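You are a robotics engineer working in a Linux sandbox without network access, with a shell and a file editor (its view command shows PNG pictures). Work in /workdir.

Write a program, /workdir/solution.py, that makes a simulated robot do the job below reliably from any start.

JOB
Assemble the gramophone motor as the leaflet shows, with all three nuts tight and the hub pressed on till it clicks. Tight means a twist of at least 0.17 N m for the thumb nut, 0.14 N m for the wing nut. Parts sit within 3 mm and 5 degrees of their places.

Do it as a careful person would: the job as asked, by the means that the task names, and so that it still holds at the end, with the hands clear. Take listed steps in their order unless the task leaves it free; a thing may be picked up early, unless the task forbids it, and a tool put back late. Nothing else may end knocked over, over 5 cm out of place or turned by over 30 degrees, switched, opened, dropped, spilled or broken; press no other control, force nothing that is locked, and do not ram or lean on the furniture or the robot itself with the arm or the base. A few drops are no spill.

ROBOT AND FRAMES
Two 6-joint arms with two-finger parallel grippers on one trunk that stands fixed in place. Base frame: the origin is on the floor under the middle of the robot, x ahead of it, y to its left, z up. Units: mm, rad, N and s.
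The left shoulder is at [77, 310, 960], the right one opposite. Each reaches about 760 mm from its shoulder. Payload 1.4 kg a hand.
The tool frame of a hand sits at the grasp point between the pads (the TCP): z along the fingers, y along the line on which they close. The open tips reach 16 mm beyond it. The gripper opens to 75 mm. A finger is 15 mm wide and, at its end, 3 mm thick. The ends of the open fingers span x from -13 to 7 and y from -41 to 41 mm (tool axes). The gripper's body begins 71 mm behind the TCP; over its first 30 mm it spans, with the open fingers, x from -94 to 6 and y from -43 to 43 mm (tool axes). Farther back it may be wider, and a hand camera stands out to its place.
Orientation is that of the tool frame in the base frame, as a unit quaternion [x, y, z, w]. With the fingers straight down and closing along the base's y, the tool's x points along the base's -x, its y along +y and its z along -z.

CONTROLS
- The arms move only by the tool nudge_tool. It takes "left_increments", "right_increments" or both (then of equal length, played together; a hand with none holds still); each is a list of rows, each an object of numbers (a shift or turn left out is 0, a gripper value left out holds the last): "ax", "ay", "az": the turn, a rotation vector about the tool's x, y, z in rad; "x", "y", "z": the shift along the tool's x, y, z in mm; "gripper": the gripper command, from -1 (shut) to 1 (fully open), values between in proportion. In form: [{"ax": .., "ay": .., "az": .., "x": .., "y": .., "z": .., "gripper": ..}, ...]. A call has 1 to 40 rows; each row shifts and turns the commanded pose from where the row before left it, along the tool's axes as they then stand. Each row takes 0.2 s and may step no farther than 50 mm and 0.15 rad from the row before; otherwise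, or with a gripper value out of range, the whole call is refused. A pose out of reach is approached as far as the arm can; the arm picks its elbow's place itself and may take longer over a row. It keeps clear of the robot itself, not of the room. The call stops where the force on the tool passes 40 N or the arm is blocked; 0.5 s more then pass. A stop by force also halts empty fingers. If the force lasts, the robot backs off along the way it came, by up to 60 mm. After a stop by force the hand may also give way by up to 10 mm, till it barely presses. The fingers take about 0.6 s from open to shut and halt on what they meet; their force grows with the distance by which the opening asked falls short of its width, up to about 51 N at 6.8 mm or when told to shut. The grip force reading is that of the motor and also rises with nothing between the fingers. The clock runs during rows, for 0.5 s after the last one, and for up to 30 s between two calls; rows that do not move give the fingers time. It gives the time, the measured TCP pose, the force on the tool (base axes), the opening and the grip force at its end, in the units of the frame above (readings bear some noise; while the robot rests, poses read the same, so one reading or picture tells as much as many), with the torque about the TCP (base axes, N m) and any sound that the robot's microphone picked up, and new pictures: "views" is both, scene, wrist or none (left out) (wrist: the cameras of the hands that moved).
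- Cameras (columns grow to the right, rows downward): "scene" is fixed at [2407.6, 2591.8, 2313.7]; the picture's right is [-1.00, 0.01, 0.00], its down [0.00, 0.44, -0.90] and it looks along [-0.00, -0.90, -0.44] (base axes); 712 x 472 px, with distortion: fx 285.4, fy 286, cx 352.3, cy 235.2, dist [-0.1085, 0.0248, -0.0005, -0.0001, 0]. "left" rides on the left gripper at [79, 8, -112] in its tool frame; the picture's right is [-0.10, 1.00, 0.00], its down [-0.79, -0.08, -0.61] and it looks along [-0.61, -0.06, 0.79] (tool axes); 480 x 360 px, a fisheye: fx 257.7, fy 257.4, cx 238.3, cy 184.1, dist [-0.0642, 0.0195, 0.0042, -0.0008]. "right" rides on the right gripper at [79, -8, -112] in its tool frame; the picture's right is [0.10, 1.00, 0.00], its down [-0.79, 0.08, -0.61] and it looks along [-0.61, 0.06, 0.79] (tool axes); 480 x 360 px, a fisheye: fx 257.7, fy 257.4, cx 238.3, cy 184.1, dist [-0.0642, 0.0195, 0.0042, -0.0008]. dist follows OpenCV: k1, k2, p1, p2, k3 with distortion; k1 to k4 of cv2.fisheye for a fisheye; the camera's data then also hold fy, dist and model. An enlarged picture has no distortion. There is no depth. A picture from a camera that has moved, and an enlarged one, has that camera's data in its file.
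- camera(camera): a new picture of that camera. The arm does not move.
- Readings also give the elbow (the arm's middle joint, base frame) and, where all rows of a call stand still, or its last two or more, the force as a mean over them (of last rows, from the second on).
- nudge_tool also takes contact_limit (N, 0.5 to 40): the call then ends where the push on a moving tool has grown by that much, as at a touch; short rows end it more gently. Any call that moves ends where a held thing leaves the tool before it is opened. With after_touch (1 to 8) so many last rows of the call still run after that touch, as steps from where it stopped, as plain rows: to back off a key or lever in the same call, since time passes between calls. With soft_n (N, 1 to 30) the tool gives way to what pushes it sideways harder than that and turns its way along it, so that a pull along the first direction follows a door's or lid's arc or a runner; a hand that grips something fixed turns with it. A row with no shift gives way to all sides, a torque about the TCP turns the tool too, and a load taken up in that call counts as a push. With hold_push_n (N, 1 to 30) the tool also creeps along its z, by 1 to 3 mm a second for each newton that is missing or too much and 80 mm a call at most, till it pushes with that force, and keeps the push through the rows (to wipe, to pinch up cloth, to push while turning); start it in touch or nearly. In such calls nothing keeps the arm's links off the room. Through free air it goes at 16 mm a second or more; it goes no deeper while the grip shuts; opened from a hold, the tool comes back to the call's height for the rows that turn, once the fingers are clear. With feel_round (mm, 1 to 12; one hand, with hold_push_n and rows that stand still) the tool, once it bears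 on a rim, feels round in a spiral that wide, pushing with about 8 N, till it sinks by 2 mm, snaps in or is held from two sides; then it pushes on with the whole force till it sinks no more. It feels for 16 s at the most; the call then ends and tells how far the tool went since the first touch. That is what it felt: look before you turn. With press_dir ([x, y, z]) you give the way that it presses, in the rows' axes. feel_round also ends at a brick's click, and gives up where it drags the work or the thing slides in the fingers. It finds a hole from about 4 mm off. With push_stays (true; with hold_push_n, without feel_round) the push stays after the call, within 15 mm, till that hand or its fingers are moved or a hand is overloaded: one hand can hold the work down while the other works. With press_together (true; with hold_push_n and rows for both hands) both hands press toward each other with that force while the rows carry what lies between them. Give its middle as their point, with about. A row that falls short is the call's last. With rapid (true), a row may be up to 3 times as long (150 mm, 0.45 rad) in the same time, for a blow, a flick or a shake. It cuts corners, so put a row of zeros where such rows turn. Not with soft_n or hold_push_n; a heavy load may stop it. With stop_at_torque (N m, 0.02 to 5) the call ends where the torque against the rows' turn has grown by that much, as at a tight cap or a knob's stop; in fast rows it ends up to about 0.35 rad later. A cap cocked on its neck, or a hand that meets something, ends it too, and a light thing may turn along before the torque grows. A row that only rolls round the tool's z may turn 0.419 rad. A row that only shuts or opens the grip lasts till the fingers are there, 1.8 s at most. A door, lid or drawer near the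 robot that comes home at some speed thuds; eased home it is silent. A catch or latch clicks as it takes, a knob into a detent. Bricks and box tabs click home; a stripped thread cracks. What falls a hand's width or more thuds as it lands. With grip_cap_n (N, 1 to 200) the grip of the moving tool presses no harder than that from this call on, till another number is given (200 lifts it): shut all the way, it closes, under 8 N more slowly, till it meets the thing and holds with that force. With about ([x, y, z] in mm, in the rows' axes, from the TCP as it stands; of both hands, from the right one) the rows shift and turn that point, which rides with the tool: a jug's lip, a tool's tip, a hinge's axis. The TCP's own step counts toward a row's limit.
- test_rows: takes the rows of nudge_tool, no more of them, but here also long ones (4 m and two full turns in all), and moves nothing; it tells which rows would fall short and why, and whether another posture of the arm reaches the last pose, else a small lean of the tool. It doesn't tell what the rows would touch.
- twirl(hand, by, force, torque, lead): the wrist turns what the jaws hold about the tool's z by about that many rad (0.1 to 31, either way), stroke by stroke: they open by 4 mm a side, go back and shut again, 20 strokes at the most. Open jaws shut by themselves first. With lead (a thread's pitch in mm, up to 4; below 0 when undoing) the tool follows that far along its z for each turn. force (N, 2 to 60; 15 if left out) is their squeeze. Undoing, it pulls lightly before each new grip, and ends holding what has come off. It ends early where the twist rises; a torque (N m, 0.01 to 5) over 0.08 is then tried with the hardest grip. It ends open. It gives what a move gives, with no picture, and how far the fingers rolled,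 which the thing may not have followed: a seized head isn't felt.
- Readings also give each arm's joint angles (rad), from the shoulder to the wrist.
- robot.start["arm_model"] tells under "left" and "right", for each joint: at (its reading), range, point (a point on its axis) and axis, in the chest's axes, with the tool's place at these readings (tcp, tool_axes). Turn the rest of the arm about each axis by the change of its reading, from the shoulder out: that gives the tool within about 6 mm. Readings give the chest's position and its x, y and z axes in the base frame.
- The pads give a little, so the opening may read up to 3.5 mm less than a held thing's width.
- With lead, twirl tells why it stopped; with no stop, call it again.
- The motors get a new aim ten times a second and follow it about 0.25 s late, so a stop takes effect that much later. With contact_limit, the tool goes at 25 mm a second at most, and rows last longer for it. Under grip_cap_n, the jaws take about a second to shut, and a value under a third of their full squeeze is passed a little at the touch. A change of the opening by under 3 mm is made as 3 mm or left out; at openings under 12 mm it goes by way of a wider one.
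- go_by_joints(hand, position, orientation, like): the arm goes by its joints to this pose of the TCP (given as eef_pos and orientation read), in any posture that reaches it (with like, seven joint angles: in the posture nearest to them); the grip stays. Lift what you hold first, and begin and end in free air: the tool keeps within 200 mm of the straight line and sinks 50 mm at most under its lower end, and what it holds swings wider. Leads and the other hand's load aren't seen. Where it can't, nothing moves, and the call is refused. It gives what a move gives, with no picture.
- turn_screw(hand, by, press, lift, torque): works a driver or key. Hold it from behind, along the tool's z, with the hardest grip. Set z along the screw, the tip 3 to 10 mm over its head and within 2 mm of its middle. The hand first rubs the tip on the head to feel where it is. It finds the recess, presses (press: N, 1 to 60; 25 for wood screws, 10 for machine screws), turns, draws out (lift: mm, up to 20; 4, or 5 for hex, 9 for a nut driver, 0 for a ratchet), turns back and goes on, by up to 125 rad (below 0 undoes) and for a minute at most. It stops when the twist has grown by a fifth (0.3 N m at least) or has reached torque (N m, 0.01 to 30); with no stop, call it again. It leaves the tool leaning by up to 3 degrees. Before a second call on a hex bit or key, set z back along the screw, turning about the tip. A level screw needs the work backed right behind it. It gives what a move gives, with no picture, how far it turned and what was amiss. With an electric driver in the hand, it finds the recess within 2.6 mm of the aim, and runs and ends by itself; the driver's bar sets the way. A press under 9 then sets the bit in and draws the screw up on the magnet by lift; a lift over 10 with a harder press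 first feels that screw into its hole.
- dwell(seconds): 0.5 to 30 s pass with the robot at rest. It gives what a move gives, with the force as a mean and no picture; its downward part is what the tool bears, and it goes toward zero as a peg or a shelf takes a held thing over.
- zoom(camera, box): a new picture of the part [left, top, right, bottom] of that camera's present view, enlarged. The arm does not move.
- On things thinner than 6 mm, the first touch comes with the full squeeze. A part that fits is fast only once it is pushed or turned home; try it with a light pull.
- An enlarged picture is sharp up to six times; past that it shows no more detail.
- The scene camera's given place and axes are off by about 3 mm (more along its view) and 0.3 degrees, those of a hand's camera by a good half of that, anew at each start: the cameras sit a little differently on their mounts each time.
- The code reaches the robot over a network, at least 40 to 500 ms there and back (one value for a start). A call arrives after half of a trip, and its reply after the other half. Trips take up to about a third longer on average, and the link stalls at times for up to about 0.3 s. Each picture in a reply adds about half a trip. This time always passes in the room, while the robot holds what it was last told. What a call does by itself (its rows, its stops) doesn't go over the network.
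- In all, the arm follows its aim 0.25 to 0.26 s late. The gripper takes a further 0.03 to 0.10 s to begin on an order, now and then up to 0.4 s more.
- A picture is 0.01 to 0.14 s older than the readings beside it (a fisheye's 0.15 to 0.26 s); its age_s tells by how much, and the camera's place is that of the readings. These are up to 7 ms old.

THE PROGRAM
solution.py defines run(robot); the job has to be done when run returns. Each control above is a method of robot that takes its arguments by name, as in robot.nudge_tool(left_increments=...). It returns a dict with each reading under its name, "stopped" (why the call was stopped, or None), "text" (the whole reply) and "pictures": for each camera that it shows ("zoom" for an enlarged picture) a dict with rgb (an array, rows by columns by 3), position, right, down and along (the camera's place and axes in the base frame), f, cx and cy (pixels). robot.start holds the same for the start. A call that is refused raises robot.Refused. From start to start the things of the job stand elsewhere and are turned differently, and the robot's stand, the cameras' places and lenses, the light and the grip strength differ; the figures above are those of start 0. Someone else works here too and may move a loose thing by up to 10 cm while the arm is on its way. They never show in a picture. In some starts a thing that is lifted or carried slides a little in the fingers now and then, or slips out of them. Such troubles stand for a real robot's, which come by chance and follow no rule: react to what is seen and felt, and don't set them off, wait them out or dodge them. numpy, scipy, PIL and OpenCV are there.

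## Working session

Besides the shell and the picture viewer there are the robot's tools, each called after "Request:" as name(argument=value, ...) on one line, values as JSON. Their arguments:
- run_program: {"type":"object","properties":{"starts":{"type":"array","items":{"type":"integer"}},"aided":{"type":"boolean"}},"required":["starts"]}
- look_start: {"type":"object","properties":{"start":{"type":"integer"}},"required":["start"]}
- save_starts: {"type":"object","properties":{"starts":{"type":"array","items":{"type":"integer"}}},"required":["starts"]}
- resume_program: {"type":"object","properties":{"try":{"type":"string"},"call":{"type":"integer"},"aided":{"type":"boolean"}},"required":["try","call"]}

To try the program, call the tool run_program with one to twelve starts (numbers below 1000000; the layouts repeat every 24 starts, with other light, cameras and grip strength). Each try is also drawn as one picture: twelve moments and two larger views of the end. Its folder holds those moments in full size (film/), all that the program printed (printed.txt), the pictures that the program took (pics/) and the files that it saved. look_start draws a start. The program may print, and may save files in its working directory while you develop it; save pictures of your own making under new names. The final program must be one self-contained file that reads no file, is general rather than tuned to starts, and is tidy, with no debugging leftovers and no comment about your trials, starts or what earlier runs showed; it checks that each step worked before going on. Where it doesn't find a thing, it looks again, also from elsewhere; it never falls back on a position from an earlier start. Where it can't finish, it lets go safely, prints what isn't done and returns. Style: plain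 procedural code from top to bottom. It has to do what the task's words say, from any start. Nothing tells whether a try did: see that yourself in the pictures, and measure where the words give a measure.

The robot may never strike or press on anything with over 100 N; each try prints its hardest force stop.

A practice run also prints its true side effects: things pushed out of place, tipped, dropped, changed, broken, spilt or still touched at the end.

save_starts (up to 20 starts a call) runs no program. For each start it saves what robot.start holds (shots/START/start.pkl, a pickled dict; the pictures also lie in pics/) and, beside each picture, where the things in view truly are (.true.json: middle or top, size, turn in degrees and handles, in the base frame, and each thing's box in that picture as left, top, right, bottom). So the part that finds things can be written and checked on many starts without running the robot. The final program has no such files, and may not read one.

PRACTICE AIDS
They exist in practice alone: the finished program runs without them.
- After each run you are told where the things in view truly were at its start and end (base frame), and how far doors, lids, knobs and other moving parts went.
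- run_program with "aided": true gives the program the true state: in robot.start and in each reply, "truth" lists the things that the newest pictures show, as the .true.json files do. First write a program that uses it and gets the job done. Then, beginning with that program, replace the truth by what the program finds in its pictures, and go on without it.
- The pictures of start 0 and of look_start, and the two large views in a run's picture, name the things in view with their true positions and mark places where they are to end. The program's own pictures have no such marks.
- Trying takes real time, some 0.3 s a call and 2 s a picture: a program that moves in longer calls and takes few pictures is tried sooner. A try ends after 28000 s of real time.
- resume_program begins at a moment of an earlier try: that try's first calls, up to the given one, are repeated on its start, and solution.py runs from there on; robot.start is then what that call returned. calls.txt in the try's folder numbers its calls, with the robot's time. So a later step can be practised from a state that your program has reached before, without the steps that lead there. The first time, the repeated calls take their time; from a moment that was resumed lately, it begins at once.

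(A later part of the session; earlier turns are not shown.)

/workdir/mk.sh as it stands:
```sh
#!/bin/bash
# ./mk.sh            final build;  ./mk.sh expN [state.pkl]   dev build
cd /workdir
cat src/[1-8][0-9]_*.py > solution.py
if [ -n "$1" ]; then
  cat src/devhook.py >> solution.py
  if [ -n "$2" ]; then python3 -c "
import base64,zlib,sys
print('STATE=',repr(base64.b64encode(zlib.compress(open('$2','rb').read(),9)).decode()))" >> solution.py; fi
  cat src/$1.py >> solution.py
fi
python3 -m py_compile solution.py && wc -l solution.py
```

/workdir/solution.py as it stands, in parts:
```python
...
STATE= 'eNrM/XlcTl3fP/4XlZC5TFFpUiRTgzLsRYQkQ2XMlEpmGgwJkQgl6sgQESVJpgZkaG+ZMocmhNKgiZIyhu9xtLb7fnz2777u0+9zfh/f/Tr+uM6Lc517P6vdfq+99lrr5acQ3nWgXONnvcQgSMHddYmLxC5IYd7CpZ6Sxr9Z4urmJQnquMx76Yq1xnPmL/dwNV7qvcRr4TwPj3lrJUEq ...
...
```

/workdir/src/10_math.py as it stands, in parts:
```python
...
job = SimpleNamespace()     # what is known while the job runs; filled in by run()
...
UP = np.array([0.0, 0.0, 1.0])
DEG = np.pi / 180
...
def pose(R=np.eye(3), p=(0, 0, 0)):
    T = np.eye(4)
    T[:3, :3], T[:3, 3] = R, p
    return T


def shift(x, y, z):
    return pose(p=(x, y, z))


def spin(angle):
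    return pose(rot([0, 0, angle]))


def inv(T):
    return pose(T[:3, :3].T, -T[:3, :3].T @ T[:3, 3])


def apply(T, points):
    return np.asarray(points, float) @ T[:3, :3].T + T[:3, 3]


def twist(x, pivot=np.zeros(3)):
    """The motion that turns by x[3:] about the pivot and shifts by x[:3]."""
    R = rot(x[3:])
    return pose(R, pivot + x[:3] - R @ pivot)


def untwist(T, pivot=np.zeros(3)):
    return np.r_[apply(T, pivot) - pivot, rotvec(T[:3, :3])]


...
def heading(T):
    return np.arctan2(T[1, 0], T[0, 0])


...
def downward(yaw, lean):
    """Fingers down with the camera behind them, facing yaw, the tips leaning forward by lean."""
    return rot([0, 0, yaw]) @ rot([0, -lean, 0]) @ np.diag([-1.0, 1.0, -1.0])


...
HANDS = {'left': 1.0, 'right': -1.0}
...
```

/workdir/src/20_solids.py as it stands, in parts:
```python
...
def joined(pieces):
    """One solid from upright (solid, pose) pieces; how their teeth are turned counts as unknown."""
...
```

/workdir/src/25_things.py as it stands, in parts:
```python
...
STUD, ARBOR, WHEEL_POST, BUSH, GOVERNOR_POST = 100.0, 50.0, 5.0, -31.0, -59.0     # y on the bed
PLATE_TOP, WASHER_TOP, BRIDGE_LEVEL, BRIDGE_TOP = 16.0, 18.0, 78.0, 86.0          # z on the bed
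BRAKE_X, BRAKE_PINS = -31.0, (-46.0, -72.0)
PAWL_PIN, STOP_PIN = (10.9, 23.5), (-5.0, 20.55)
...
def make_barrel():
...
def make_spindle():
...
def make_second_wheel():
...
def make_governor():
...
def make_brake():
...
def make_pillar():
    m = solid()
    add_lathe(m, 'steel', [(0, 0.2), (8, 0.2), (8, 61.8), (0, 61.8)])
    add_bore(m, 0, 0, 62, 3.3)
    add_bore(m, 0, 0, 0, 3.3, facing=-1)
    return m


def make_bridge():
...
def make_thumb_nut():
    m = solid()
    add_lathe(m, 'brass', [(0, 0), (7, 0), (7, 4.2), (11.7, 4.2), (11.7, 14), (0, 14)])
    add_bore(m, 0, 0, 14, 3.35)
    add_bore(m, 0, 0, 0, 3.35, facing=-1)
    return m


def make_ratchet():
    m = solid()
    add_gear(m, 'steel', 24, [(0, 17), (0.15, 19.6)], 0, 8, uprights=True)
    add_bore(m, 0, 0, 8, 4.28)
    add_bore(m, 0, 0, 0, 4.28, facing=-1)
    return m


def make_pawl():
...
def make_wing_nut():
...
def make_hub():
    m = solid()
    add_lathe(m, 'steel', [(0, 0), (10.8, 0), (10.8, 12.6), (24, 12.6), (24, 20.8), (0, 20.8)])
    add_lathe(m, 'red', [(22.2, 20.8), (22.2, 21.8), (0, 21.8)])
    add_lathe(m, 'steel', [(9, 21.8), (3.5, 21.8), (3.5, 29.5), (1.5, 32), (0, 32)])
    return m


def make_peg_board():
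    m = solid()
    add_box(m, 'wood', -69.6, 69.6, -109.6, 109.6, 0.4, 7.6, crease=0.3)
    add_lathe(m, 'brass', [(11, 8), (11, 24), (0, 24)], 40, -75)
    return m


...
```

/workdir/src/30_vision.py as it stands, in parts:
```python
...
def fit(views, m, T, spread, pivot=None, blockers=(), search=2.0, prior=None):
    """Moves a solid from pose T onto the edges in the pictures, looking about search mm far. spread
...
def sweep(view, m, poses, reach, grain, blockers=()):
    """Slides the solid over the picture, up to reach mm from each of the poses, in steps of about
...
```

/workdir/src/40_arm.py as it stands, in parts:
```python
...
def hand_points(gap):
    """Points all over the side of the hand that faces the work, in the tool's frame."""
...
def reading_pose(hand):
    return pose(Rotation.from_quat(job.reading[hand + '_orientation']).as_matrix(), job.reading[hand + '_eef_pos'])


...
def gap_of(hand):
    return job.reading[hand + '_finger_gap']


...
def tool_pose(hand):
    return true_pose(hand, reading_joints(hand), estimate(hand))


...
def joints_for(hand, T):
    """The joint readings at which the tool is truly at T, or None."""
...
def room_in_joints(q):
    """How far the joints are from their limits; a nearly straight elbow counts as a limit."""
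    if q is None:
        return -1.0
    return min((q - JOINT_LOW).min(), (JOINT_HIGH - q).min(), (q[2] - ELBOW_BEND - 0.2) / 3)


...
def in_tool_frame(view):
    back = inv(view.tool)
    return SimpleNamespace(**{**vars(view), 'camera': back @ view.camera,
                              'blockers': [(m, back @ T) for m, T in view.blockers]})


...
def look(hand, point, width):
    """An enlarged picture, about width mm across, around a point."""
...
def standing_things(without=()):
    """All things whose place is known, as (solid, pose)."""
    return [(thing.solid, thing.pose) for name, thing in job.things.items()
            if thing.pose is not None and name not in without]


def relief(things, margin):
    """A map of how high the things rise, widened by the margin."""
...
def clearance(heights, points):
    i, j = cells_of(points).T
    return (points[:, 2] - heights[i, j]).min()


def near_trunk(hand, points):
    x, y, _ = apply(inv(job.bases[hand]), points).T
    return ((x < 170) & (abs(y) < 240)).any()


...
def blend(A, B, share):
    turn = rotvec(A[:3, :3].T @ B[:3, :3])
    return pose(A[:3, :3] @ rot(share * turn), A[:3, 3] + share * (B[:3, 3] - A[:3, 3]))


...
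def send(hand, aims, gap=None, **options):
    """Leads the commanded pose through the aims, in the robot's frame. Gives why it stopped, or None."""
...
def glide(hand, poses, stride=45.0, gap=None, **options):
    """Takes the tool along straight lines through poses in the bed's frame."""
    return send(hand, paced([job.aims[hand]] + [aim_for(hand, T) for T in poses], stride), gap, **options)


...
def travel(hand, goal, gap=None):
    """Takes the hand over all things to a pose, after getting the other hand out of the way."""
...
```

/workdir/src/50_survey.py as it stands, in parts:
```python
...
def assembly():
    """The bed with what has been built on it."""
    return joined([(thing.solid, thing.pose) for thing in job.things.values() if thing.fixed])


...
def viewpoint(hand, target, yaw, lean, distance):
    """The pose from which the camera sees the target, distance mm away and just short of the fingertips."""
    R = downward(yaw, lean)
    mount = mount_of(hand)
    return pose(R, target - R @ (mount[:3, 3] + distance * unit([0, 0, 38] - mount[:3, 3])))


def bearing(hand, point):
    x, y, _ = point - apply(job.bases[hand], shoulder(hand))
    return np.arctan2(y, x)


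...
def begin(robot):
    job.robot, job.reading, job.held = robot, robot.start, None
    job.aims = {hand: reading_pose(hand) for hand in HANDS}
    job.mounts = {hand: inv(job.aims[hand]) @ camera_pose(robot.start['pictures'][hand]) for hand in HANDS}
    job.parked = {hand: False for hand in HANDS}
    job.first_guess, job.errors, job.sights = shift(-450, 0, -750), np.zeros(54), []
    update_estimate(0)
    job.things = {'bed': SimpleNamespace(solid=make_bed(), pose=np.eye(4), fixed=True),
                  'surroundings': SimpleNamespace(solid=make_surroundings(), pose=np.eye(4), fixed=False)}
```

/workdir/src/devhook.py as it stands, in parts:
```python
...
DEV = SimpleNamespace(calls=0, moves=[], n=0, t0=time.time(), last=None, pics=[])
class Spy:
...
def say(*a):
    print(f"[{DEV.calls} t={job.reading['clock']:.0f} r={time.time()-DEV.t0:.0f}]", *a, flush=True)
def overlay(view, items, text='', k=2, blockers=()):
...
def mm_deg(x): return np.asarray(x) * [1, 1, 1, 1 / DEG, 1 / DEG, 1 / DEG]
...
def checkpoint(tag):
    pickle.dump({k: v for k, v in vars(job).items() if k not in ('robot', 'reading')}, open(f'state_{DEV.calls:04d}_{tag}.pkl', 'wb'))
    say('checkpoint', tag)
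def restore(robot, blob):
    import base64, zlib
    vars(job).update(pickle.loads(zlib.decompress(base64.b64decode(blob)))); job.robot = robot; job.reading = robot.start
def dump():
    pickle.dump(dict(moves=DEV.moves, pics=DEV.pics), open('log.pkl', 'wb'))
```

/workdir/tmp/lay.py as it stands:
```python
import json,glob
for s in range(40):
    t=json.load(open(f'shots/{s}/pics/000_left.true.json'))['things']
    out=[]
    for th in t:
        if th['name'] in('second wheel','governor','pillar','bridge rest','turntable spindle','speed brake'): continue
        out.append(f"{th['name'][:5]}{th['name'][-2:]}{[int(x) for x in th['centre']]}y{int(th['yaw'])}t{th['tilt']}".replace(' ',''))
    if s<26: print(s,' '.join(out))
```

View /workdir/tmp/a.png

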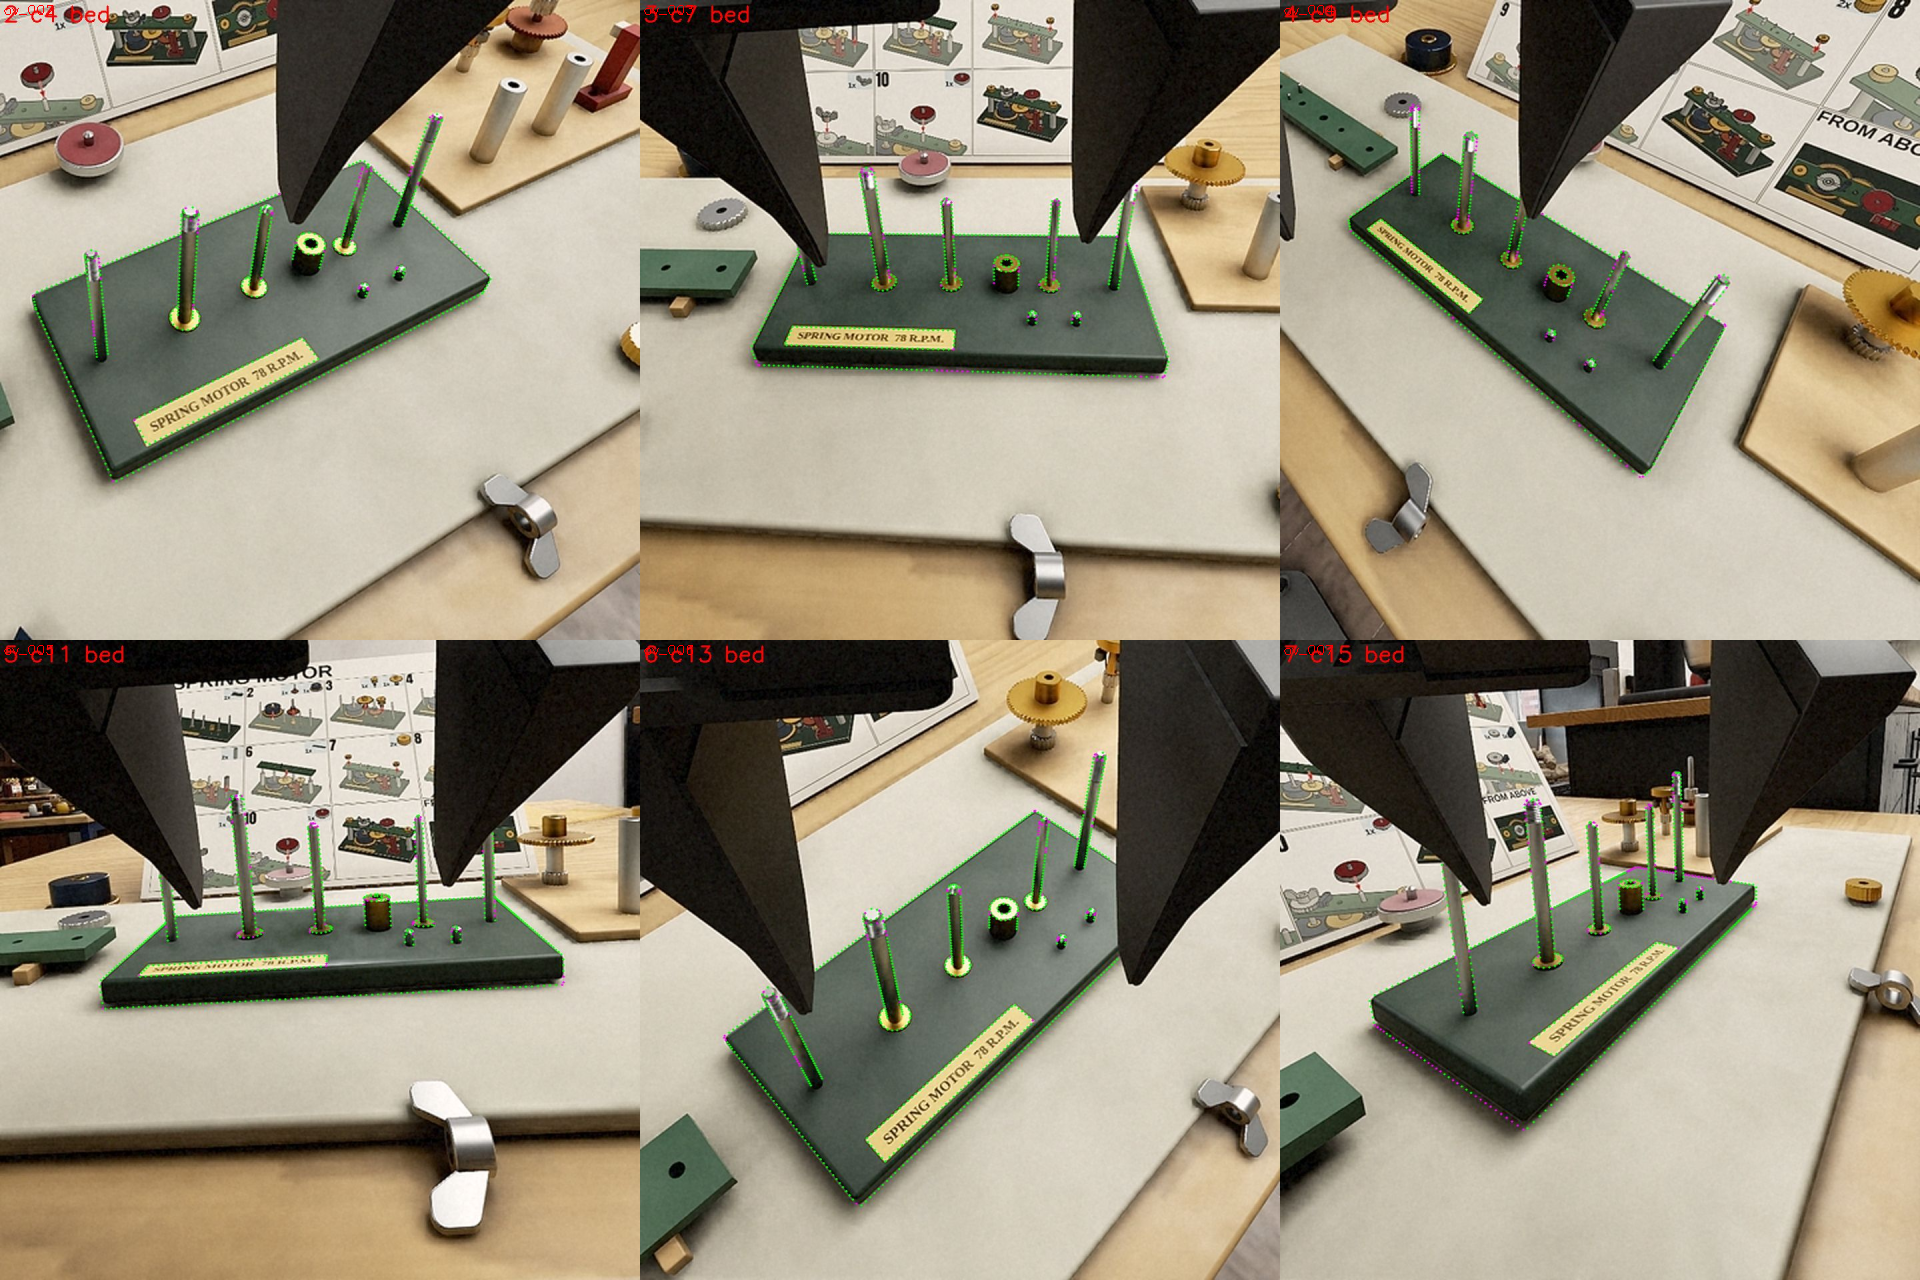

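```bash
cd /workdir && python3 tmp/lay.py | cut -c1-330; python3 - <<'E'
import json
t=json.load(open('/workdir/shots/1/pics/000_left.true.json'))
print(t.keys())
for th in t['things'][-6:]: print(th)
E
tail -20 runs/010_start1/printed.txt | cut -c1-150; ls runs/010_start1
```

```text
0 sprinel[570,165,768]y-90t0 motorge[475,233,771]y-90t0 pawlwl[348,209,757]y122t0 ratchel[692,223,744]y-110t0 thumbut[395,201,759]y89t0 thumbut[331,-186,759]y10t0 wingut[340,34,760]y-109t90 turntub[622,67,768]y104t0 pegbrd[530,-295,767]y-90t0
1 sprinel[664,239,756]y113t0 motorge[475,233,771]y-90t0 pawlwl[361,141,757]y121t0 ratchel[558,176,756]y27t0 thumbut[344,-198,759]y-60t0 thumbut[367,208,759]y-106t0 wingut[314,-77,750]y-179t90 turntub[615,6,768]y-164t0 pegbrd[530,-295,767]y-90t0
2 sprinel[623,223,768]y45t0 motorge[475,183,771]y-90t0 pawlwl[341,-14,757]y74t0 ratchel[593,44,756]y-95t0 thumbut[411,-416,759]y-180t0 thumbut[411,-297,759]y-51t0 wingut[391,87,760]y-32t90 turntub[594,-62,768]y-126t0 motored[465,-85,804]y-90t0 repaird[475,-85,746]y-90t0
3 sprinel[570,165,768]y-90t0 motorge[475,233,771]y-90t0 pawlwl[438,-280,757]y161t0 ratchel[700,216,744]y127t0 thumbut[413,145,759]y-148t0 thumbut[337,160,759]y165t0 wingut[396,262,760]y-128t90 turntub[555,301,768]y-33t0 pegbrd[530,-295,767]y-90t0
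4 sprinel[651,140,763]y-109t12 motorge[475,133,771]y-90t0 pawlwl[341,-98,757]y-80t0 ratchel[542,34,756]y171t0 thumbut[422,-470,759]y100t0 thumbut[398,-413,759]y-27t0 wingut[390,159,760]y77t90 turntub[587,-78,768]y28t0 motored[465,-135,804]y-90t0
5 sprinel[570,115,768]y-90t0 motorge[475,183,771]y-90t0 pawlwl[311,-9,745]y88t0 ratchel[537,218,756]y5t0 thumbut[372,134,759]y75t0 thumbut[328,-47,759]y124t0 wingut[352,-225,760]y-26t90 turntub[594,-11,768]y95t0 pegbrd[530,-345,767]y-90t0
6 sprinel[574,250,768]y-11t0 motorge[475,283,771]y-90t0 pawlwl[311,13,743]y-77t90 ratchel[689,275,744]y91t0 thumbut[367,-255,759]y0t0 thumbut[313,177,750]y157t33 wingut[371,99,760]y-80t90 turntub[581,164,768]y-78t0 motored[465,15,804]y-90t0 repaird[475,15,746]y-90t0
7 sprinel[599,173,768]y8t0 motorge[475,233,771]y-90t0 pawlwl[316,19,745]y81t90 ratchel[699,238,744]y111t0 thumbut[364,135,759]y-159t0 thumbut[409,-283,759]y-120t0 wingut[406,175,760]y-2t90 turntub[590,2,768]y57t0 motored[465,-35,804]y-90t0
8 sprinel[570,165,768]y-90t0 motorge[475,233,771]y-90t0 pawlwl[404,189,757]y-29t0 ratchel[555,300,756]y-121t0 thumbut[430,-353,759]y-115t0 thumbut[296,-253,747]y25t180 wingut[339,1,760]y-144t90 turntub[620,66,768]y-178t0 motored[465,-35,804]y-90t0
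9 sprinel[570,165,768]y-90t0 motorge[475,233,771]y-90t0 pawlwl[370,135,757]y3t0 ratchel[745,270,744]y108t0 thumbut[395,-352,759]y158t0 thumbut[314,136,750]y12t32 wingut[354,-177,760]y-125t90 turntub[613,49,768]y-24t0 motored[465,-35,804]y-90t0
10 sprinel[601,170,768]y150t0 motorge[475,233,771]y-90t0 pawlwl[311,-188,745]y-146t0 ratchel[583,294,756]y17t0 thumbut[355,-186,759]y-142t0 thumbut[412,-356,759]y-109t0 wingut[309,-39,749]y-161t90 turntub[604,36,768]y-109t0 motored[465,-35,804]y-90t0
11 sprinel[668,274,756]y92t0 motorge[475,283,771]y-90t0 pawlwl[368,199,757]y100t0 ratchel[549,207,756]y25t0 thumbut[375,57,759]y-71t0 thumbut[326,10,759]y-167t0 wingut[361,279,760]y102t90 turntub[640,350,756]y-4t0 motored[465,15,804]y-90t0
12 sprinel[651,207,763]y138t12 motorge[475,183,771]y-90t0 pawlwl[333,-203,757]y134t0 ratchel[548,140,756]y-134t0 thumbut[399,-323,759]y-12t0 thumbut[388,-277,759]y-153t0 wingut[315,105,750]y3t89 turntub[621,5,768]y-75t0 pegbrd[530,-345,767]y-90t0
13 sprinel[572,185,768]y44t0 motorge[475,233,771]y-90t0 pawlwl[378,-245,757]y-55t0 ratchel[601,26,756]y115t0 thumbut[412,253,759]y-28t0 thumbut[431,-284,759]y-73t0 wingut[353,182,760]y145t90 turntub[645,306,756]y-58t0 pegbrd[530,-295,767]y-90t0
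14 sprinel[570,215,768]y-90t0 motorge[475,283,771]y-90t0 pawlwl[407,170,757]y56t0 ratchel[682,262,744]y86t0 thumbut[350,-122,759]y-19t0 thumbut[414,220,759]y35t0 wingut[345,18,760]y-109t90 turntub[588,30,768]y-84t0 pegbrd[530,-245,767]y-90t0
15 sprinel[668,251,756]y-97t0 motorge[475,233,771]y-90t0 pawlwl[375,-289,757]y180t0 ratchel[552,182,756]y90t0 thumbut[336,-157,759]y122t0 thumbut[427,-237,759]y9t0 wingut[331,-85,760]y65t90 turntub[604,-1,768]y-159t0 motored[465,-35,804]y-90t0
16 sprinel[596,240,768]y-122t0 motorge[475,333,771]y-90t0 pawlwl[397,393,757]y65t0 ratchel[619,396,756]y178t0 thumbut[334,-94,759]y97t0 thumbut[339,-198,759]y9t0 wingut[532,445,760]y-100t90 turntub[589,134,768]y-173t0 motored[465,65,804]y-90t0
17 sprinel[585,179,768]y77t0 motorge[475,233,771]y-90t0 pawlwl[311,-191,745]y150t0 ratchel[638,296,751]y2t23 thumbut[313,-70,749]y165t28 thumbut[315,-113,751]y21t51 wingut[332,-27,760]y-164t90 turntub[575,65,768]y-90t0 motored[465,-35,804]y-90t0
18 sprinel[570,251,768]y135t0 motorge[475,333,771]y-90t0 pawlwl[341,-26,757]y169t0 ratchel[623,359,756]y-59t0 thumbut[384,243,759]y156t0 thumbut[364,-216,759]y149t0 wingut[352,143,760]y-11t90 turntub[616,149,768]y69t0 motored[465,65,804]y-90t0 repaird[475,65,746]y-90t0
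19 sprinel[586,156,768]y-80t0 motorge[475,233,771]y-90t0 pawlwl[413,137,757]y-8t0 ratchel[598,298,756]y-13t0 thumbut[314,-82,750]y16t30 thumbut[334,-274,759]y6t0 wingut[403,188,760]y157t90 turntub[583,7,768]y178t0 motored[465,-35,804]y-90t0
20 sprinel[570,115,768]y-90t0 motorge[475,183,771]y-90t0 pawlwl[416,-367,757]y-180t0 ratchel[717,190,744]y-26t0 thumbut[326,-57,759]y-62t0 thumbut[390,87,759]y-85t0 wingut[318,-295,750]y136t74 turntub[572,-25,768]y-169t0 pegbrd[530,-345,767]y-90t0
21 sprinel[577,148,768]y17t0 motorge[475,233,771]y-90t0 pawlwl[310,-72,745]y-99t0 ratchel[576,282,756]y28t0 thumbut[412,-250,759]y44t0 thumbut[358,-280,759]y156t0 wingut[291,-177,747]y82t122 turntub[620,32,768]y-77t0 motored[465,-35,804]y-90t0
22 sprinel[582,112,768]y129t0 motorge[475,233,771]y-90t0 pawlwl[314,-244,743]y-71t90 ratchel[637,235,751]y-139t24 thumbut[312,-23,747]y-179t0 thumbut[410,-259,759]y-45t0 wingut[314,87,750]y-151t99 turntub[609,-11,768]y138t0 motored[465,-35,804]y-90t0
23 sprinel[582,178,768]y2t0 motorge[475,233,771]y-90t0 pawlwl[311,0,745]y76t0 ratchel[565,255,756]y-90t0 thumbut[381,-217,759]y80t0 thumbut[376,128,759]y-50t0 wingut[344,-171,760]y175t90 turntub[580,34,768]y-15t0 motored[465,-35,804]y-90t0 repaird[475,-35,746]y-90t0
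24 sprinel[570,165,768]y-90t0 motorge[475,233,771]y-90t0 pawlwl[348,209,757]y122t0 ratchel[692,223,744]y-110t0 thumbut[395,201,759]y89t0 thumbut[331,-186,759]y10t0 wingut[340,34,760]y-109t90 turntub[622,67,768]y104t0 pegbrd[530,-295,767]y-90t0
25 sprinel[664,239,756]y113t0 motorge[475,233,771]y-90t0 pawlwl[361,141,757]y121t0 ratchel[558,176,756]y27t0 thumbut[344,-198,759]y-60t0 thumbut[367,208,759]y-106t0 wingut[314,-77,750]y-179t90 turntub[615,6,768]y-164t0 pegbrd[530,-295,767]y-90t0
dict_keys(['time_s', 'things'])
{'name': 'thumb nut', 'centre': [344.0, -198.0, 759.0], 'size': [24.0, 24.0, 14.0], 'yaw': -60.0, 'tilt': 0, 'foot_top_z': [752.0, 766.0], 'box': [-12, 172, -4, 182]}
{'name': 'thumb nut', 'centre': [367.0, 208.0, 759.0], 'size': [24.0, 24.0, 14.0], 'yaw': -106.0, 'tilt': 0, 'foot_top_z': [752.0, 766.0], 'box': [99, 146, 114, 162]}
{'name': 'wing nut', 'centre': [314.0, -77.0, 750.0], 'size': [42.0, 16.0, 22.0], 'yaw': -179.0, 'tilt': 90, 'foot_top_z': [734.0, 765.0], 'box': [5, 146, 15, 165]}
{'name': 'turntable hub', 'centre': [615.0, 6.0, 768.0], 'size': [48.0, 48.0, 32.0], 'yaw': -164.0, 'tilt': 0, 'foot_top_z': [752.0, 784.0], 'box': [79, 241, 95, 257]}
{'name': 'bridge rest', 'centre': [475.0, 233.0, 757.0], 'size': [170.0, 60.0, 10.0], 'yaw': -90.0, 'tilt': 0, 'foot_top_z': [752.0, 762.0], 'box': [99, 189, 187, 217]}
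{'name': 'peg board', 'centre': [530.0, -295.0, 767.0], 'size': [220.0, 140.0, 30.0], 'yaw': -90.0, 'tilt': 0, 'foot_top_z': [752.0, 782.0], 'box': [-15, 204, 44, 250]}
j 1 [ 0.  4. -0.  0.  0. -0.] [-1.  9.  2.  1. -2. -1.] [-2.  9.  1.  2. -2. -0.]
j 1 [ 0. -0. -0.  0.  0. -0.] [-2.  9.  2.  3. -2. -1.] [-2.  9.  1.  4. -2. -0.]
j 1 [ 0. -4. -0.  0.  0. -0.] [-1.  1.  3. -2. -1. -0.] [-2.  1.  3. -3. -2. -0.]
j 1 [ 0. -8. -0.  0.  0. -0.] [-1. -1.  2.  3. -1. -0.] [-2. -1.  1.  2. -2. -0.]
j 1 [ 0. -4.  0.  0.  0.  0.] [-1. -1.  4. -4. -3. -1.] [-2. -1.  3. -1. -2. -0.]
j 1 [ 0.  0. -0.  0.  0.  0.] [-1. -1.  7. -4. -1. -0.] [-2. -1.  5. -3. -2. -0.]
j 2 [0. 0. 4. 0. 0. 0.] [-1.  0. 11. -8. -2. -1.] [-2. -1. 12. -8. -2. -0.]
j 2 [ 0. -0.  8.  0.  0. -0.] [-1. -2. 19. -9. -0. -0.] [-2. -1. 17. -6. -0. -0.]
j 2 [ 0. -0. 12.  0.  0.  0.] [-1. -1. 22. -9. -2. -0.] [-2. -1. 20. -8. -0. -0.]
j 2 [ 0. -0. 16.  0.  0.  0.] [-1. -1. 24. -9. -2. -2.] [-2. -1. 24. -8. -0. -0.]
j 2 [ 0. -0. 20.  0.  0.  0.] [-1. -1. 25. -0. -5. -1.] [-2. -1. 26. -1. -4. -0.]
j 2 [ 0. -0. 16.  0.  0.  0.] [ 1.  1. 22. -1.  1. -1.] [ 0. -1. 24. -3. -0. -0.]
j 2 [ 0. -0. 12.  0.  0.  0.] [ 0. -2. 18. -2. -0. -1.] [ 0. -1. 15.  1. -0. -0.]
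j 2 [ 0. -0.  8.  0.  0.  0.] [ 1.  0. 14. -4.  1. -2.] [ 0. -1. 15. -5.  1. -0.]
j 2 [ 0. -0.  4.  0.  0.  0.] [ 1.  0.  6.  2.  2. -1.] [ 2. -1.  8.  1.  1. -0.]
j 2 [ 0. -0.  0. -0.  0.  0.] [ 1. -2.  7. -2.  3. -1.] [ 0. -1.  5.  1.  3. -0.]
j 2 [ 0. -0. -4.  0.  0.  0.] [-2.  1. -7.  5.  2. -1.] [-2.  1. -7.  6.  3. -0.]
j 2 [ 0. -0. -8. -0.  0.  0.] [  1.   2. -17.  10.   4.   0.] [  0.   2. -18.  11.   3.  -0.]
j 2 [ 0. -0. -4. -0.  0.  0.] [  1.   1. -11.   6.   3.  -2.] [  0.   1. -11.   6.   3.  -0.]
j 2 [ 0. -0.  0. -0.  0.  0.] [ 0.  1.  6. -3.  3. -0.] [ 0.  1.  7. -3.  3. -0.]
calls.txt
film
film.png
log.pkl
pics
printed.txt
solution.py
```

```bash
cd /workdir && cat > src/60_grips.py <<'E'
# ---------------------------------------------------------------- the parts, and how they can be held

ANY_TURN = np.arange(24) * np.pi / 12
LEANS = np.arange(-180, 180, 7.5) * DEG
TIP = 16.0


def part(m, seat, rise, grips, turns=ANY_TURN):
    """seat is where it belongs and rise how far above that it meets its post. A grip is (centre,
    facing, width, how far the tips reach past the centre). turns are those that leave it the same."""
    return SimpleNamespace(solid=m, pose=None, fixed=False, seat=seat, rise=rise, grips=grips, turns=turns)


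def round_grip(level, width, bite):
    return [((0, 0, level), 0, width, bite)]


def flat_grip(centre, facing, width, bite):
    return [(centre, facing, width, bite), (centre, facing + np.pi, width, bite)]


def make_parts():
    """The parts in the leaflet's order."""
    pillar, nut = round_grip(46, 16, 14), round_grip(9, 23.4, 6)
    return {
        'barrel': part(make_barrel(), shift(0, ARBOR, WASHER_TOP), 87, round_grip(20, 58, 10)),
        'spindle': part(make_spindle(), shift(0, BUSH, PLATE_TOP), 20, round_grip(74, 6.9, 14)),
        'second wheel': part(make_second_wheel(), shift(0, WHEEL_POST, WASHER_TOP), 67, round_grip(50, 18, 7)),
        'governor': part(make_governor(), shift(0, GOVERNOR_POST, WASHER_TOP), 67, round_grip(54, 32, 9)),
        'brake': part(make_brake(), shift(BRAKE_X, np.mean(BRAKE_PINS), PLATE_TOP), 9,
                      flat_grip((0.5, 0, 46), 0, 13.6, 12), turns=[0]),
        'left pillar': part(make_pillar(), shift(0, STUD, PLATE_TOP), 87, pillar),
        'right pillar': part(make_pillar(), shift(0, -STUD, PLATE_TOP), 87, pillar),
        'bridge': part(make_bridge(), shift(0, 0, BRIDGE_LEVEL), 28,
                       flat_grip((0, 0, 4), np.pi / 2, 40, 7), turns=[0]),
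        'left thumb nut': part(make_thumb_nut(), shift(0, STUD, BRIDGE_TOP), 17, nut),
        'right thumb nut': part(make_thumb_nut(), shift(0, -STUD, BRIDGE_TOP), 17, nut),
        'pawl': part(make_pawl(), shift(*PAWL_PIN, BRIDGE_TOP) @ spin(167 * DEG), 11,
                     flat_grip((1, 0, 6), 0, 10.9, 4) + flat_grip((7.5, 0, 5), np.pi / 2, 26, 4), turns=[0]),
        'ratchet': part(make_ratchet(), shift(0, ARBOR, BRIDGE_TOP), 19, round_grip(5, 37.5, 4)),
        'wing nut': part(make_wing_nut(), shift(0, ARBOR, BRIDGE_TOP + 8), 11,
                         flat_grip((0, 0, 15), 0, 43, 9), turns=[0, np.pi]),
        'hub': part(make_hub(), shift(0, BUSH, 94), 12, round_grip(17, 48, 7)),
    }


def grip_pose(grip, lean, bite):
    """The tool's pose in the part's frame."""
    return pose(downward(grip[1], lean), grip[0]) @ shift(0, 0, bite - TIP)


def touches(m, points, margin):
    x, y, radius, z0, z1 = m.rods.T
    inside = ((np.hypot(points[:, :1] - x, points[:, 1:2] - y) < radius + margin)
              & (points[:, 2:] > z0 - margin) & (points[:, 2:] < z1 + margin)).any()
    return inside or any(((points @ planes[:, :3].T + planes[:, 3]) < margin).all(1).any() for planes in m.hulls)


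def headroom(T, points, heights):
    """How high the hand is over the things; only its tips may come close."""
    return clearance(heights, apply(T, points) - np.outer(np.clip((TIP - 4 - points[:, 2]) / 3, 0, 6), UP))


def strain(hand, T, rise):
    """How awkward it is for the arm to go up and down from a pose; infinite if it cannot."""
    low, high = joints_for(hand, T), joints_for(hand, shift(0, 0, rise) @ T)
    room = min(room_in_joints(low), room_in_joints(high))
    if room < 0.03:
        return np.inf
    return 0.08 / room + 0.15 * low[5] ** 2 + 0.5 * (low[4] - np.pi / 2) ** 2


def ways_to_hold(name, poses, rise, slack, heights):
    """For each (hand, grip, lean), the easiest way to hold the part at one of the poses, with the
    fingers slack mm wider than it: (cost, the part's pose, how far the tips reach)."""
    thing, ways = job.things[name], {}
    for number, grip in enumerate(thing.grips):
        points = hand_points(grip[2] + slack)
        for lean in LEANS:
            G = grip_pose(grip, lean, grip[3])
            upright = [T for T in poses if (T @ G)[2, 2] < -np.cos(54 * DEG) and abs((T @ G)[2, 1]) < 0.6]
            if not upright or touches(thing.solid, apply(G, hand_points(grip[2] + 3)), 0.5):
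                continue
            for T in upright:
                steepness = -(T @ G)[2, 2]
                bite = grip[3] + min(0, headroom(T @ G, points, heights) - 0.5) / steepness
                tool = T @ grip_pose(grip, lean, bite)
                if bite < 0.5 or headroom(tool, points, heights) < 0:
                    continue
                crowded = headroom(tool, points, heights.wide) < -4 if hasattr(heights, 'wide') else 0
                for hand in HANDS:
                    cost = strain(hand, tool, rise) + 4 * (1 - steepness) + 0.15 * (grip[3] - bite) + crowded
                    if cost < ways.get((hand, number, lean), [np.inf])[0] and not near_trunk(hand, apply(tool, points)):
                        ways[hand, number, lean] = (cost, T, bite)
    return ways


def best_move(name, picks, puts):
    """The cheapest grip that suits both ends, or None."""
    shared = [key for key in picks if key in puts]
    if not shared:
        return None
    key = min(shared, key=lambda key: picks[key][0] + puts[key][0])
    hand, number, lean = key
    grip = job.things[name].grips[number]
    return SimpleNamespace(hand=hand, cost=picks[key][0] + puts[key][0], start=picks[key][1], goal=puts[key][1],
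                           grip=grip_pose(grip, lean, min(picks[key][2], puts[key][2])), width=grip[2], lean=lean)


def same_poses(T, turns):
    return [T @ spin(turn) for turn in turns]


def direct_move(name):
    thing, heights = job.things[name], relief(standing_things([name]), 2)
    turns = ANY_TURN if len(thing.turns) > 1 else [0]
    return best_move(name, ways_to_hold(name, same_poses(thing.pose, thing.turns), 45, 12, heights),
                     ways_to_hold(name, same_poses(thing.seat, turns), thing.rise + 14, 8, heights))
E
cat > src/exp6.py <<'E'
PEGS={'left pillar':(-40,60),'right pillar':(-40,0),'second wheel':(40,75),'governor':(40,-5),'spindle':(40,-75),'brake':(-35,-65)}
def F(h): return np.array(job.reading[h+'_ft_force'])
def rep(h,tag,goal):
    say(tag,'err',mm_deg(untwist(tool_pose(h)@inv(goal),goal[:3,3])),'aim-read',(job.aims[h][:3,3]-reading_pose(h)[:3,3]),'F',F(h),'gap',gap_of(h),job.reading[h+'_gripper_force'])
def steer(h,goal,gain=(0.7,0.7,0.5),step=(0,0,0),rows=1,**o):
    miss=untwist(goal@inv(tool_pose(h)),tool_pose(h)[:3,3])*np.r_[gain,0.5,0.5,0.5]+np.r_[step,0,0,0]
    R=job.bases[h][:3,:3].T; A=job.aims[h]
    B=twist(np.r_[R@miss[:3],R@miss[3:]],A[:3,3])@A
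    return send(h,[blend(A,B,(i+1)/rows) for i in range(rows)],**o)
def run(robot):
    restore(Spy(robot), STATE)
    try:
        job.things.update(make_parts())
        h='right'; P=shift(65,-260,0)
        whole=joined([(make_peg_board(),np.eye(4))]+[(job.things[n].solid,shift(*p,8)) for n,p in PEGS.items()])
        job.things['peg board']=SimpleNamespace(solid=make_peg_board(),pose=P,fixed=False)
        for n,p in PEGS.items(): job.things[n].pose=P@shift(*p,8)
        mid=apply(P,(0,0,30))
        travel(h,viewpoint(h,mid,bearing(h,mid),10*DEG,320)); v=look(h,mid,280)
        r=fit([v],whole,sweep(v,whole,[P],20,1.2)[0],(10,10,2,0.01,0.01,0.05))
        say('ov',overlay(v,[(whole,r.pose)]),r.score,mm_deg(untwist(r.pose@inv(P),mid)))
        for n,p in PEGS.items(): job.things[n].pose=r.pose@shift(*p,8)
        n='right pillar'; th=job.things[n]; mv=direct_move(n); h=mv.hand
        say('move',h,mv.cost,mv.lean/DEG,heading(mv.start)/DEG,heading(mv.goal)/DEG)
        th.pose=mv.start
        travel(h,shift(0,0,45)@th.pose@mv.grip,gap=mv.width+24)
        def refit():
            c=apply(th.pose,(0,0,31)); v=look(h,c,110); bl=standing_things([n,'surroundings'])
            r=fit([v],th.solid,th.pose,(3,3,1.5,0.01,0.01,0.01),blockers=bl,search=2.5)
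            say('ov',overlay(v,[(th.solid,r.pose)],blockers=bl),'refit',r.score,mm_deg(untwist(r.pose@inv(th.pose),c))); th.pose=r.pose
        refit()
        glide(h,[th.pose@mv.grip],stride=12); rep(h,'down',th.pose@mv.grip); refit()
        steer(h,th.pose@mv.grip); rep(h,'steer',th.pose@mv.grip)
        send(h,[job.aims[h]],gap=0); rep(h,'shut',th.pose@mv.grip)
        held=inv(tool_pose(h))@th.pose
        glide(h,[shift(0,0,15)@tool_pose(h),shift(0,0,45)@tool_pose(h)],stride=8); rep(h,'lift',th.pose@mv.grip)
        job.held=SimpleNamespace(hand=h,name=n,pose=held); th.pose=None
        def inhand():
            v=look(h,apply(tool_pose(h)@job.held.pose,(0,0,31)),100); t=in_tool_frame(v)
            r=fit([t],th.solid,job.held.pose,(2,1,2,0.01,0.04,0.01),pivot=np.zeros(3),search=2)
            say('ov',overlay(t,[(th.solid,r.pose)]),'inhand',r.score,mm_deg(untwist(r.pose@inv(job.held.pose))),'foot',r.pose[:3,3]); job.held.pose=r.pose
        inhand()
        entry=shift(0,0,th.rise)@mv.goal
        travel(h,shift(0,0,10)@entry@inv(job.held.pose)); rep(h,'hover',entry@inv(job.held.pose)); inhand()
        def bedfix():
            v=look(h,entry[:3,3]-[0,0,25],200); bed=assembly()
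            r=fit([v],bed,np.eye(4),(3,3,3,0.01,0.01,0.01),pivot=entry[:3,3],blockers=[(th.solid,v.tool@job.held.pose)],search=2.5)
            say('ov',overlay(v,[(bed,r.pose),(th.solid,v.tool@job.held.pose)]),'bed',r.score,mm_deg(untwist(r.pose,entry[:3,3])),'sd',np.sqrt(np.diag(np.linalg.inv(r.info)))[:3]); return r.pose
        B=bedfix()
        goal=B@entry@inv(job.held.pose)
        for z in (8,6): steer(h,shift(0,0,z)@goal); rep(h,f'z{z}',goal)
        B=bedfix(); goal=B@entry@inv(job.held.pose); DEV.goal=goal; job.goal=goal
        checkpoint('hover')
        for i in range(10):
            steer(h,goal,gain=(0.6,0.6,0),step=(0,0,-2)); rep(h,f'step{i}',goal)
        bedfix()
    finally:
        dump()
E
./mk.sh exp6 runs/009_start1/state_0038_cal.pkl
```

```text
1276 solution.py
```

Request:
resume_program(try="009_start1", call=38)

```text
start 1: the program crashed; ended at 68 s after 1 calls; force stops 0; side effects: none; picture: runs/011_start1/film.png
truly, at the start (base frame, mm): spring barrel middle [664.0, 239.0, 756.0], turned 113.0 degrees; second wheel middle [570.0, -220.0, 788.0], turned -90.0 degrees; turntable spindle middle [570.0, -370.0, 805.0], turned -90.0 degrees; governor middle [570.0, -300.0, 789.0], turned -90.0 degrees; speed brake middle [497.0, -360.0, 790.0], turned -90.0 degrees; pillar middle [490.0, -235.0, 791.0], turned -90.0 degrees; pillar middle [490.0, -295.0, 791.0], turned -90.0 degrees; motor bridge middle [475.0, 233.0, 771.0], turned -90.0 degrees; pawl middle [361.0, 141.0, 757.0], turned 121.0 degrees; ratchet wheel middle [558.0, 176.0, 756.0], turned 27.0 degrees; thumb nut middle [344.0, -198.0, 759.0], turned -60.0 degrees; thumb nut middle [367.0, 208.0, 759.0], turned -106.0 degrees; wing nut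 middle [314.0, -77.0, 750.0], turned -179.0 degrees; turntable hub middle [615.0, 6.0, 768.0], turned -164.0 degrees; bridge rest middle [475.0, 233.0, 757.0], turned -90.0 degrees; peg board middle [530.0, -295.0, 767.0], turned -90.0 degrees
truly, at the end (base frame, mm): spring barrel middle [664.0, 239.0, 756.0], turned 113.0 degrees; second wheel middle [570.0, -220.0, 788.0], turned -90.0 degrees; turntable spindle middle [570.0, -370.0, 805.0], turned -90.0 degrees; governor middle [570.0, -300.0, 789.0], turned -90.0 degrees; speed brake middle [497.0, -360.0, 790.0], turned -90.0 degrees; pillar middle [490.0, -235.0, 791.0], turned -90.0 degrees; pillar middle [490.0, -295.0, 791.0], turned -90.0 degrees; motor bridge middle [475.0, 233.0, 771.0], turned -90.0 degrees; pawl middle [361.0, 141.0, 757.0], turned 121.0 degrees; ratchet wheel middle [558.0, 176.0, 756.0], turned 27.0 degrees; thumb nut middle [344.0, -198.0, 759.0], turned -60.0 degrees; thumb nut middle [367.0, 208.0, 759.0], turned -106.0 degrees; wing nut middle [314.0, -77.0, 750.0], turned -179.0 degrees; turntable hub middle [615.0, 6.0, 768.0], turned -164.0 degrees; peg board middle [530.0, -295.0, 767.0], turned -90.0 degrees; motor bed middle [465.0, -35.0, 804.0], turned -90.0 degrees
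Traceback (most recent call last):
  File "solution.py", line 1237, in run
    travel(h,viewpoint(h,mid,bearing(h,mid),10*DEG,320)); v=look(h,mid,280)
                                                            ~~~~^^^^^^^^^^^
  File "solution.py", line 814, in look
    u, v = np.clip(fisheye_pixels(hand, target), half, np.array([480, 360]) - half)
                   ~~~~~~~~~~~~~~^^^^^^^^^^^^^^
  File "solution.py", line 793, in fisheye_pixels
    lens = job.robot.start['pictures'][hand]
           ~~~~~~~~~~~~~~~~~~~~~~~~~~~^^^^^^
KeyError: 'right'
```

```bash
cd /workdir && python3 - <<'E'
import re,pickle
s=open('src/40_arm.py').read()
s=s.replace("lens = job.robot.start['pictures'][hand]","lens = job.lenses[hand]"); open('src/40_arm.py','w').write(s)
s=open('src/50_survey.py').read()
s=s.replace("    job.parked = {hand: False","    job.lenses = {hand: {key: robot.start['pictures'][hand][key] for key in ('f', 'cx', 'cy', 'dist')} for hand in HANDS}\n    job.parked = {hand: False"); open('src/50_survey.py','w').write(s)
for n in (1,18):
    st=pickle.load(open(f'shots/{n}/start.pkl','rb')); f=f'runs/009_start{n}/state_0038_cal.pkl'; d=pickle.load(open(f,'rb'))
    d['lenses']={h:{k:st['pictures'][h][k] for k in ('f','cx','cy','dist')} for h in ('left','right')}; pickle.dump(d,open(f,'wb')); print(d['lenses'])
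E
./mk.sh exp6 runs/009_start1/state_0038_cal.pkl
```

```text
{'left': {'f': 257.7, 'cx': 238.3, 'cy': 184.1, 'dist': array([-0.0642,  0.0195,  0.0042, -0.0008])}, 'right': {'f': 257.7, 'cx': 238.3, 'cy': 184.1, 'dist': array([-0.0642,  0.0195,  0.0042, -0.0008])}}
{'left': {'f': 257.7, 'cx': 238.3, 'cy': 184.1, 'dist': array([-0.0642,  0.0195,  0.0042, -0.0008])}, 'right': {'f': 257.7, 'cx': 238.3, 'cy': 184.1, 'dist': array([-0.0642,  0.0195,  0.0042, -0.0008])}}
1277 solution.py
```

Request:
resume_program(try="009_start1", call=38)

```text
start 1: the program ran to its end; ended at 96 s after 27 calls; force stops 0; side effects: gm pillar1 is still touched; picture: runs/012_start1/film.png
truly, at the start (base frame, mm): spring barrel middle [664.0, 239.0, 756.0], turned 113.0 degrees; second wheel middle [570.0, -220.0, 788.0], turned -90.0 degrees; turntable spindle middle [570.0, -370.0, 805.0], turned -90.0 degrees; governor middle [570.0, -300.0, 789.0], turned -90.0 degrees; speed brake middle [497.0, -360.0, 790.0], turned -90.0 degrees; pillar middle [490.0, -235.0, 791.0], turned -90.0 degrees; pillar middle [490.0, -295.0, 791.0], turned -90.0 degrees; motor bridge middle [475.0, 233.0, 771.0], turned -90.0 degrees; pawl middle [361.0, 141.0, 757.0], turned 121.0 degrees; ratchet wheel middle [558.0, 176.0, 756.0], turned 27.0 degrees; thumb nut middle [344.0, -198.0, 759.0], turned -60.0 degrees; thumb nut middle [367.0, 208.0, 759.0], turned -106.0 degrees; wing nut middle [314.0, -77.0, 750.0], turned -179.0 degrees; turntable hub middle [615.0, 6.0, 768.0], turned -164.0 degrees; bridge rest middle [475.0, 233.0, 757.0], turned -90.0 degrees; peg board middle [530.0, -295.0, 767.0], turned -90.0 degrees
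truly, at the end (base frame, mm): spring barrel middle [664.0, 239.0, 756.0], turned 113.0 degrees; second wheel middle [570.0, -220.0, 788.0], turned -90.0 degrees; turntable spindle middle [570.0, -370.0, 805.0], turned -90.0 degrees; governor middle [570.0, -300.0, 789.0], turned -90.0 degrees; speed brake middle [497.0, -360.0, 790.0], turned -90.0 degrees; pillar middle [490.0, -235.0, 791.0], turned -90.0 degrees; pillar middle [464.0, -136.0, 877.0], turned -61.0 degrees; motor bridge middle [475.0, 233.0, 771.0], turned -90.0 degrees; pawl middle [361.0, 141.0, 757.0], turned 121.0 degrees; ratchet wheel middle [558.0, 176.0, 756.0], turned 27.0 degrees; thumb nut middle [344.0, -198.0, 759.0], turned -60.0 degrees; thumb nut middle [367.0, 208.0, 759.0], turned -106.0 degrees; wing nut middle [314.0, -77.0, 750.0], turned -179.0 degrees; turntable hub middle [615.0, 6.0, 768.0], turned -164.0 degrees; motor bed middle [465.0, -35.0, 804.0], turned -90.0 degrees; repair board middle [475.0, -35.0, 746.0], turned -90.0 degrees
r err [ 1.04  0.47  1.48 -0.11 -0.67 -0.09] aim-read [-1.32 -0.25 -2.23] F [ 3.1 -0.3  0.2] gap 40.0 0.2
[8 t=76 r=19] shut err [-0.15 -0.03 -0.5  -0.28 -0.22 -0.11] aim-read [-0.82 -0.15 -1.03] F [-1.1 -0.8  0.4] gap 15.0 54.4
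[9 t=78 r=28] lift err [-1.92  0.69 38.42 -0.29  0.41  0.  ] aim-read [ 1.75 -0.32  6.52] F [ 0.6  0.1 -1.3] gap 15.0 55.0
[10 t=78 r=29] ov 4 inhand 0.7531366530918798 [-1.83  0.48  1.88  0.57  0.75 -0.09] foot [ 4.77  0.26 48.91]
[11 t=81 r=34] hover err [ 0.63  0.27  6.53 -0.29  0.53 -0.24] aim-read [-0.57 -0.78  3.01] F [4.9 1.8 0.8] gap 15.0 55.0
[12 t=81 r=35] ov 5 inhand 0.645708925865695 [-0.23  0.07  0.27  0.1   0.13 -0.01] foot [ 4.65  0.24 49.17]
[13 t=81 r=37] ov 6 bed 0.6998738533582706 [ 0.46  0.51 -0.15  0.21 -0.13  0.01] sd [0.26 0.22 0.51]
[14 t=83 r=39] z8 err [-0.6  -0.28  7.22 -0.49  0.48  0.16] aim-read [ 0.01 -0.36  3.29] F [1.8 0.1 0.3] gap 15.0 55.0
[15 t=84 r=41] z6 err [-0.82 -0.37  6.1  -0.38  0.22  0.16] aim-read [0.52 0.13 3.17] F [ 1.8  0.5 -0.4] gap 15.0 54.5
[16 t=84 r=43] ov 7 bed 0.7026920948107335 [ 0.1   0.54 -0.6   0.21 -0.08  0.14] sd [0.26 0.23 0.52]
[16 t=84 r=43] checkpoint hover
[17 t=86 r=45] step0 err [-0.09 -0.23  5.27 -0.34  0.05  0.04] aim-read [0.79 0.36 2.97] F [-1.7  0.3 -1.1] gap 15.0 55.5
[18 t=87 r=46] step1 err [-0.25  1.46  3.82  0.39  0.11 -0.03] aim-read [ 0.5  -0.81  2.27] F [-2.9 -1.6 -1.9] gap 15.0 54.9
[19 t=88 r=48] step2 err [ 0.15  0.22  1.3   0.27  0.05 -0.05] aim-read [ 0.7  -0.89  3.07] F [ 0.9  1.4 -0.5] gap 15.0 55.2
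[20 t=89 r=51] step3 err [-0.14  0.1   0.19  0.38 -0.21 -0.04] aim-read [ 0.66 -0.83  2.17] F [3.  0.3 0.2] gap 15.0 55.0
[21 t=90 r=54] step4 err [ 0.27  0.33  0.18  0.01 -0.48 -0.05] aim-read [ 0.5  -1.5   0.87] F [ 1.  -0.2  0.8] gap 15.0 54.6
[22 t=92 r=57] step5 err [-0.46  0.12 -0.56 -0.01 -0.31  0.07] aim-read [ 0.8  -1.2  -0.43] F [ 0.2  0.  -1.7] gap 15.0 55.1
[23 t=92 r=61] step6 err [ 0.09 -0.14 -3.16 -0.05 -0.2   0.01] aim-read [ 0.33 -0.88 -0.53] F [0.  0.3 0.1] gap 15.0 54.6
[24 t=94 r=63] step7 err [-0.05 -0.21 -5.42 -0.05 -0.2   0.01] aim-read [ 0.63 -0.6  -0.13] F [ 2.   1.5 -0.7] gap 15.0 55.0
[25 t=95 r=65] step8 err [ 0.15  0.33 -6.69 -0.01 -0.31  0.07] aim-read [ 0.81 -0.88 -0.63] F [5.4 2.2 0.3] gap 15.0 54.9
[26 t=96 r=70] step9 err [ 0.05 -0.19 -9.51 -0.22  0.22  0.01] aim-read [ 0.28 -0.79 -0.43] F [-1.3 -0.8 -0.3] gap 15.0 55.4
[27 t=96 r=71] ov 8 bed 0.690031926641547 [ 0.23  0.   -0.91  0.18 -0.03  0.04] sd [0.28 0.24 0.55]
```

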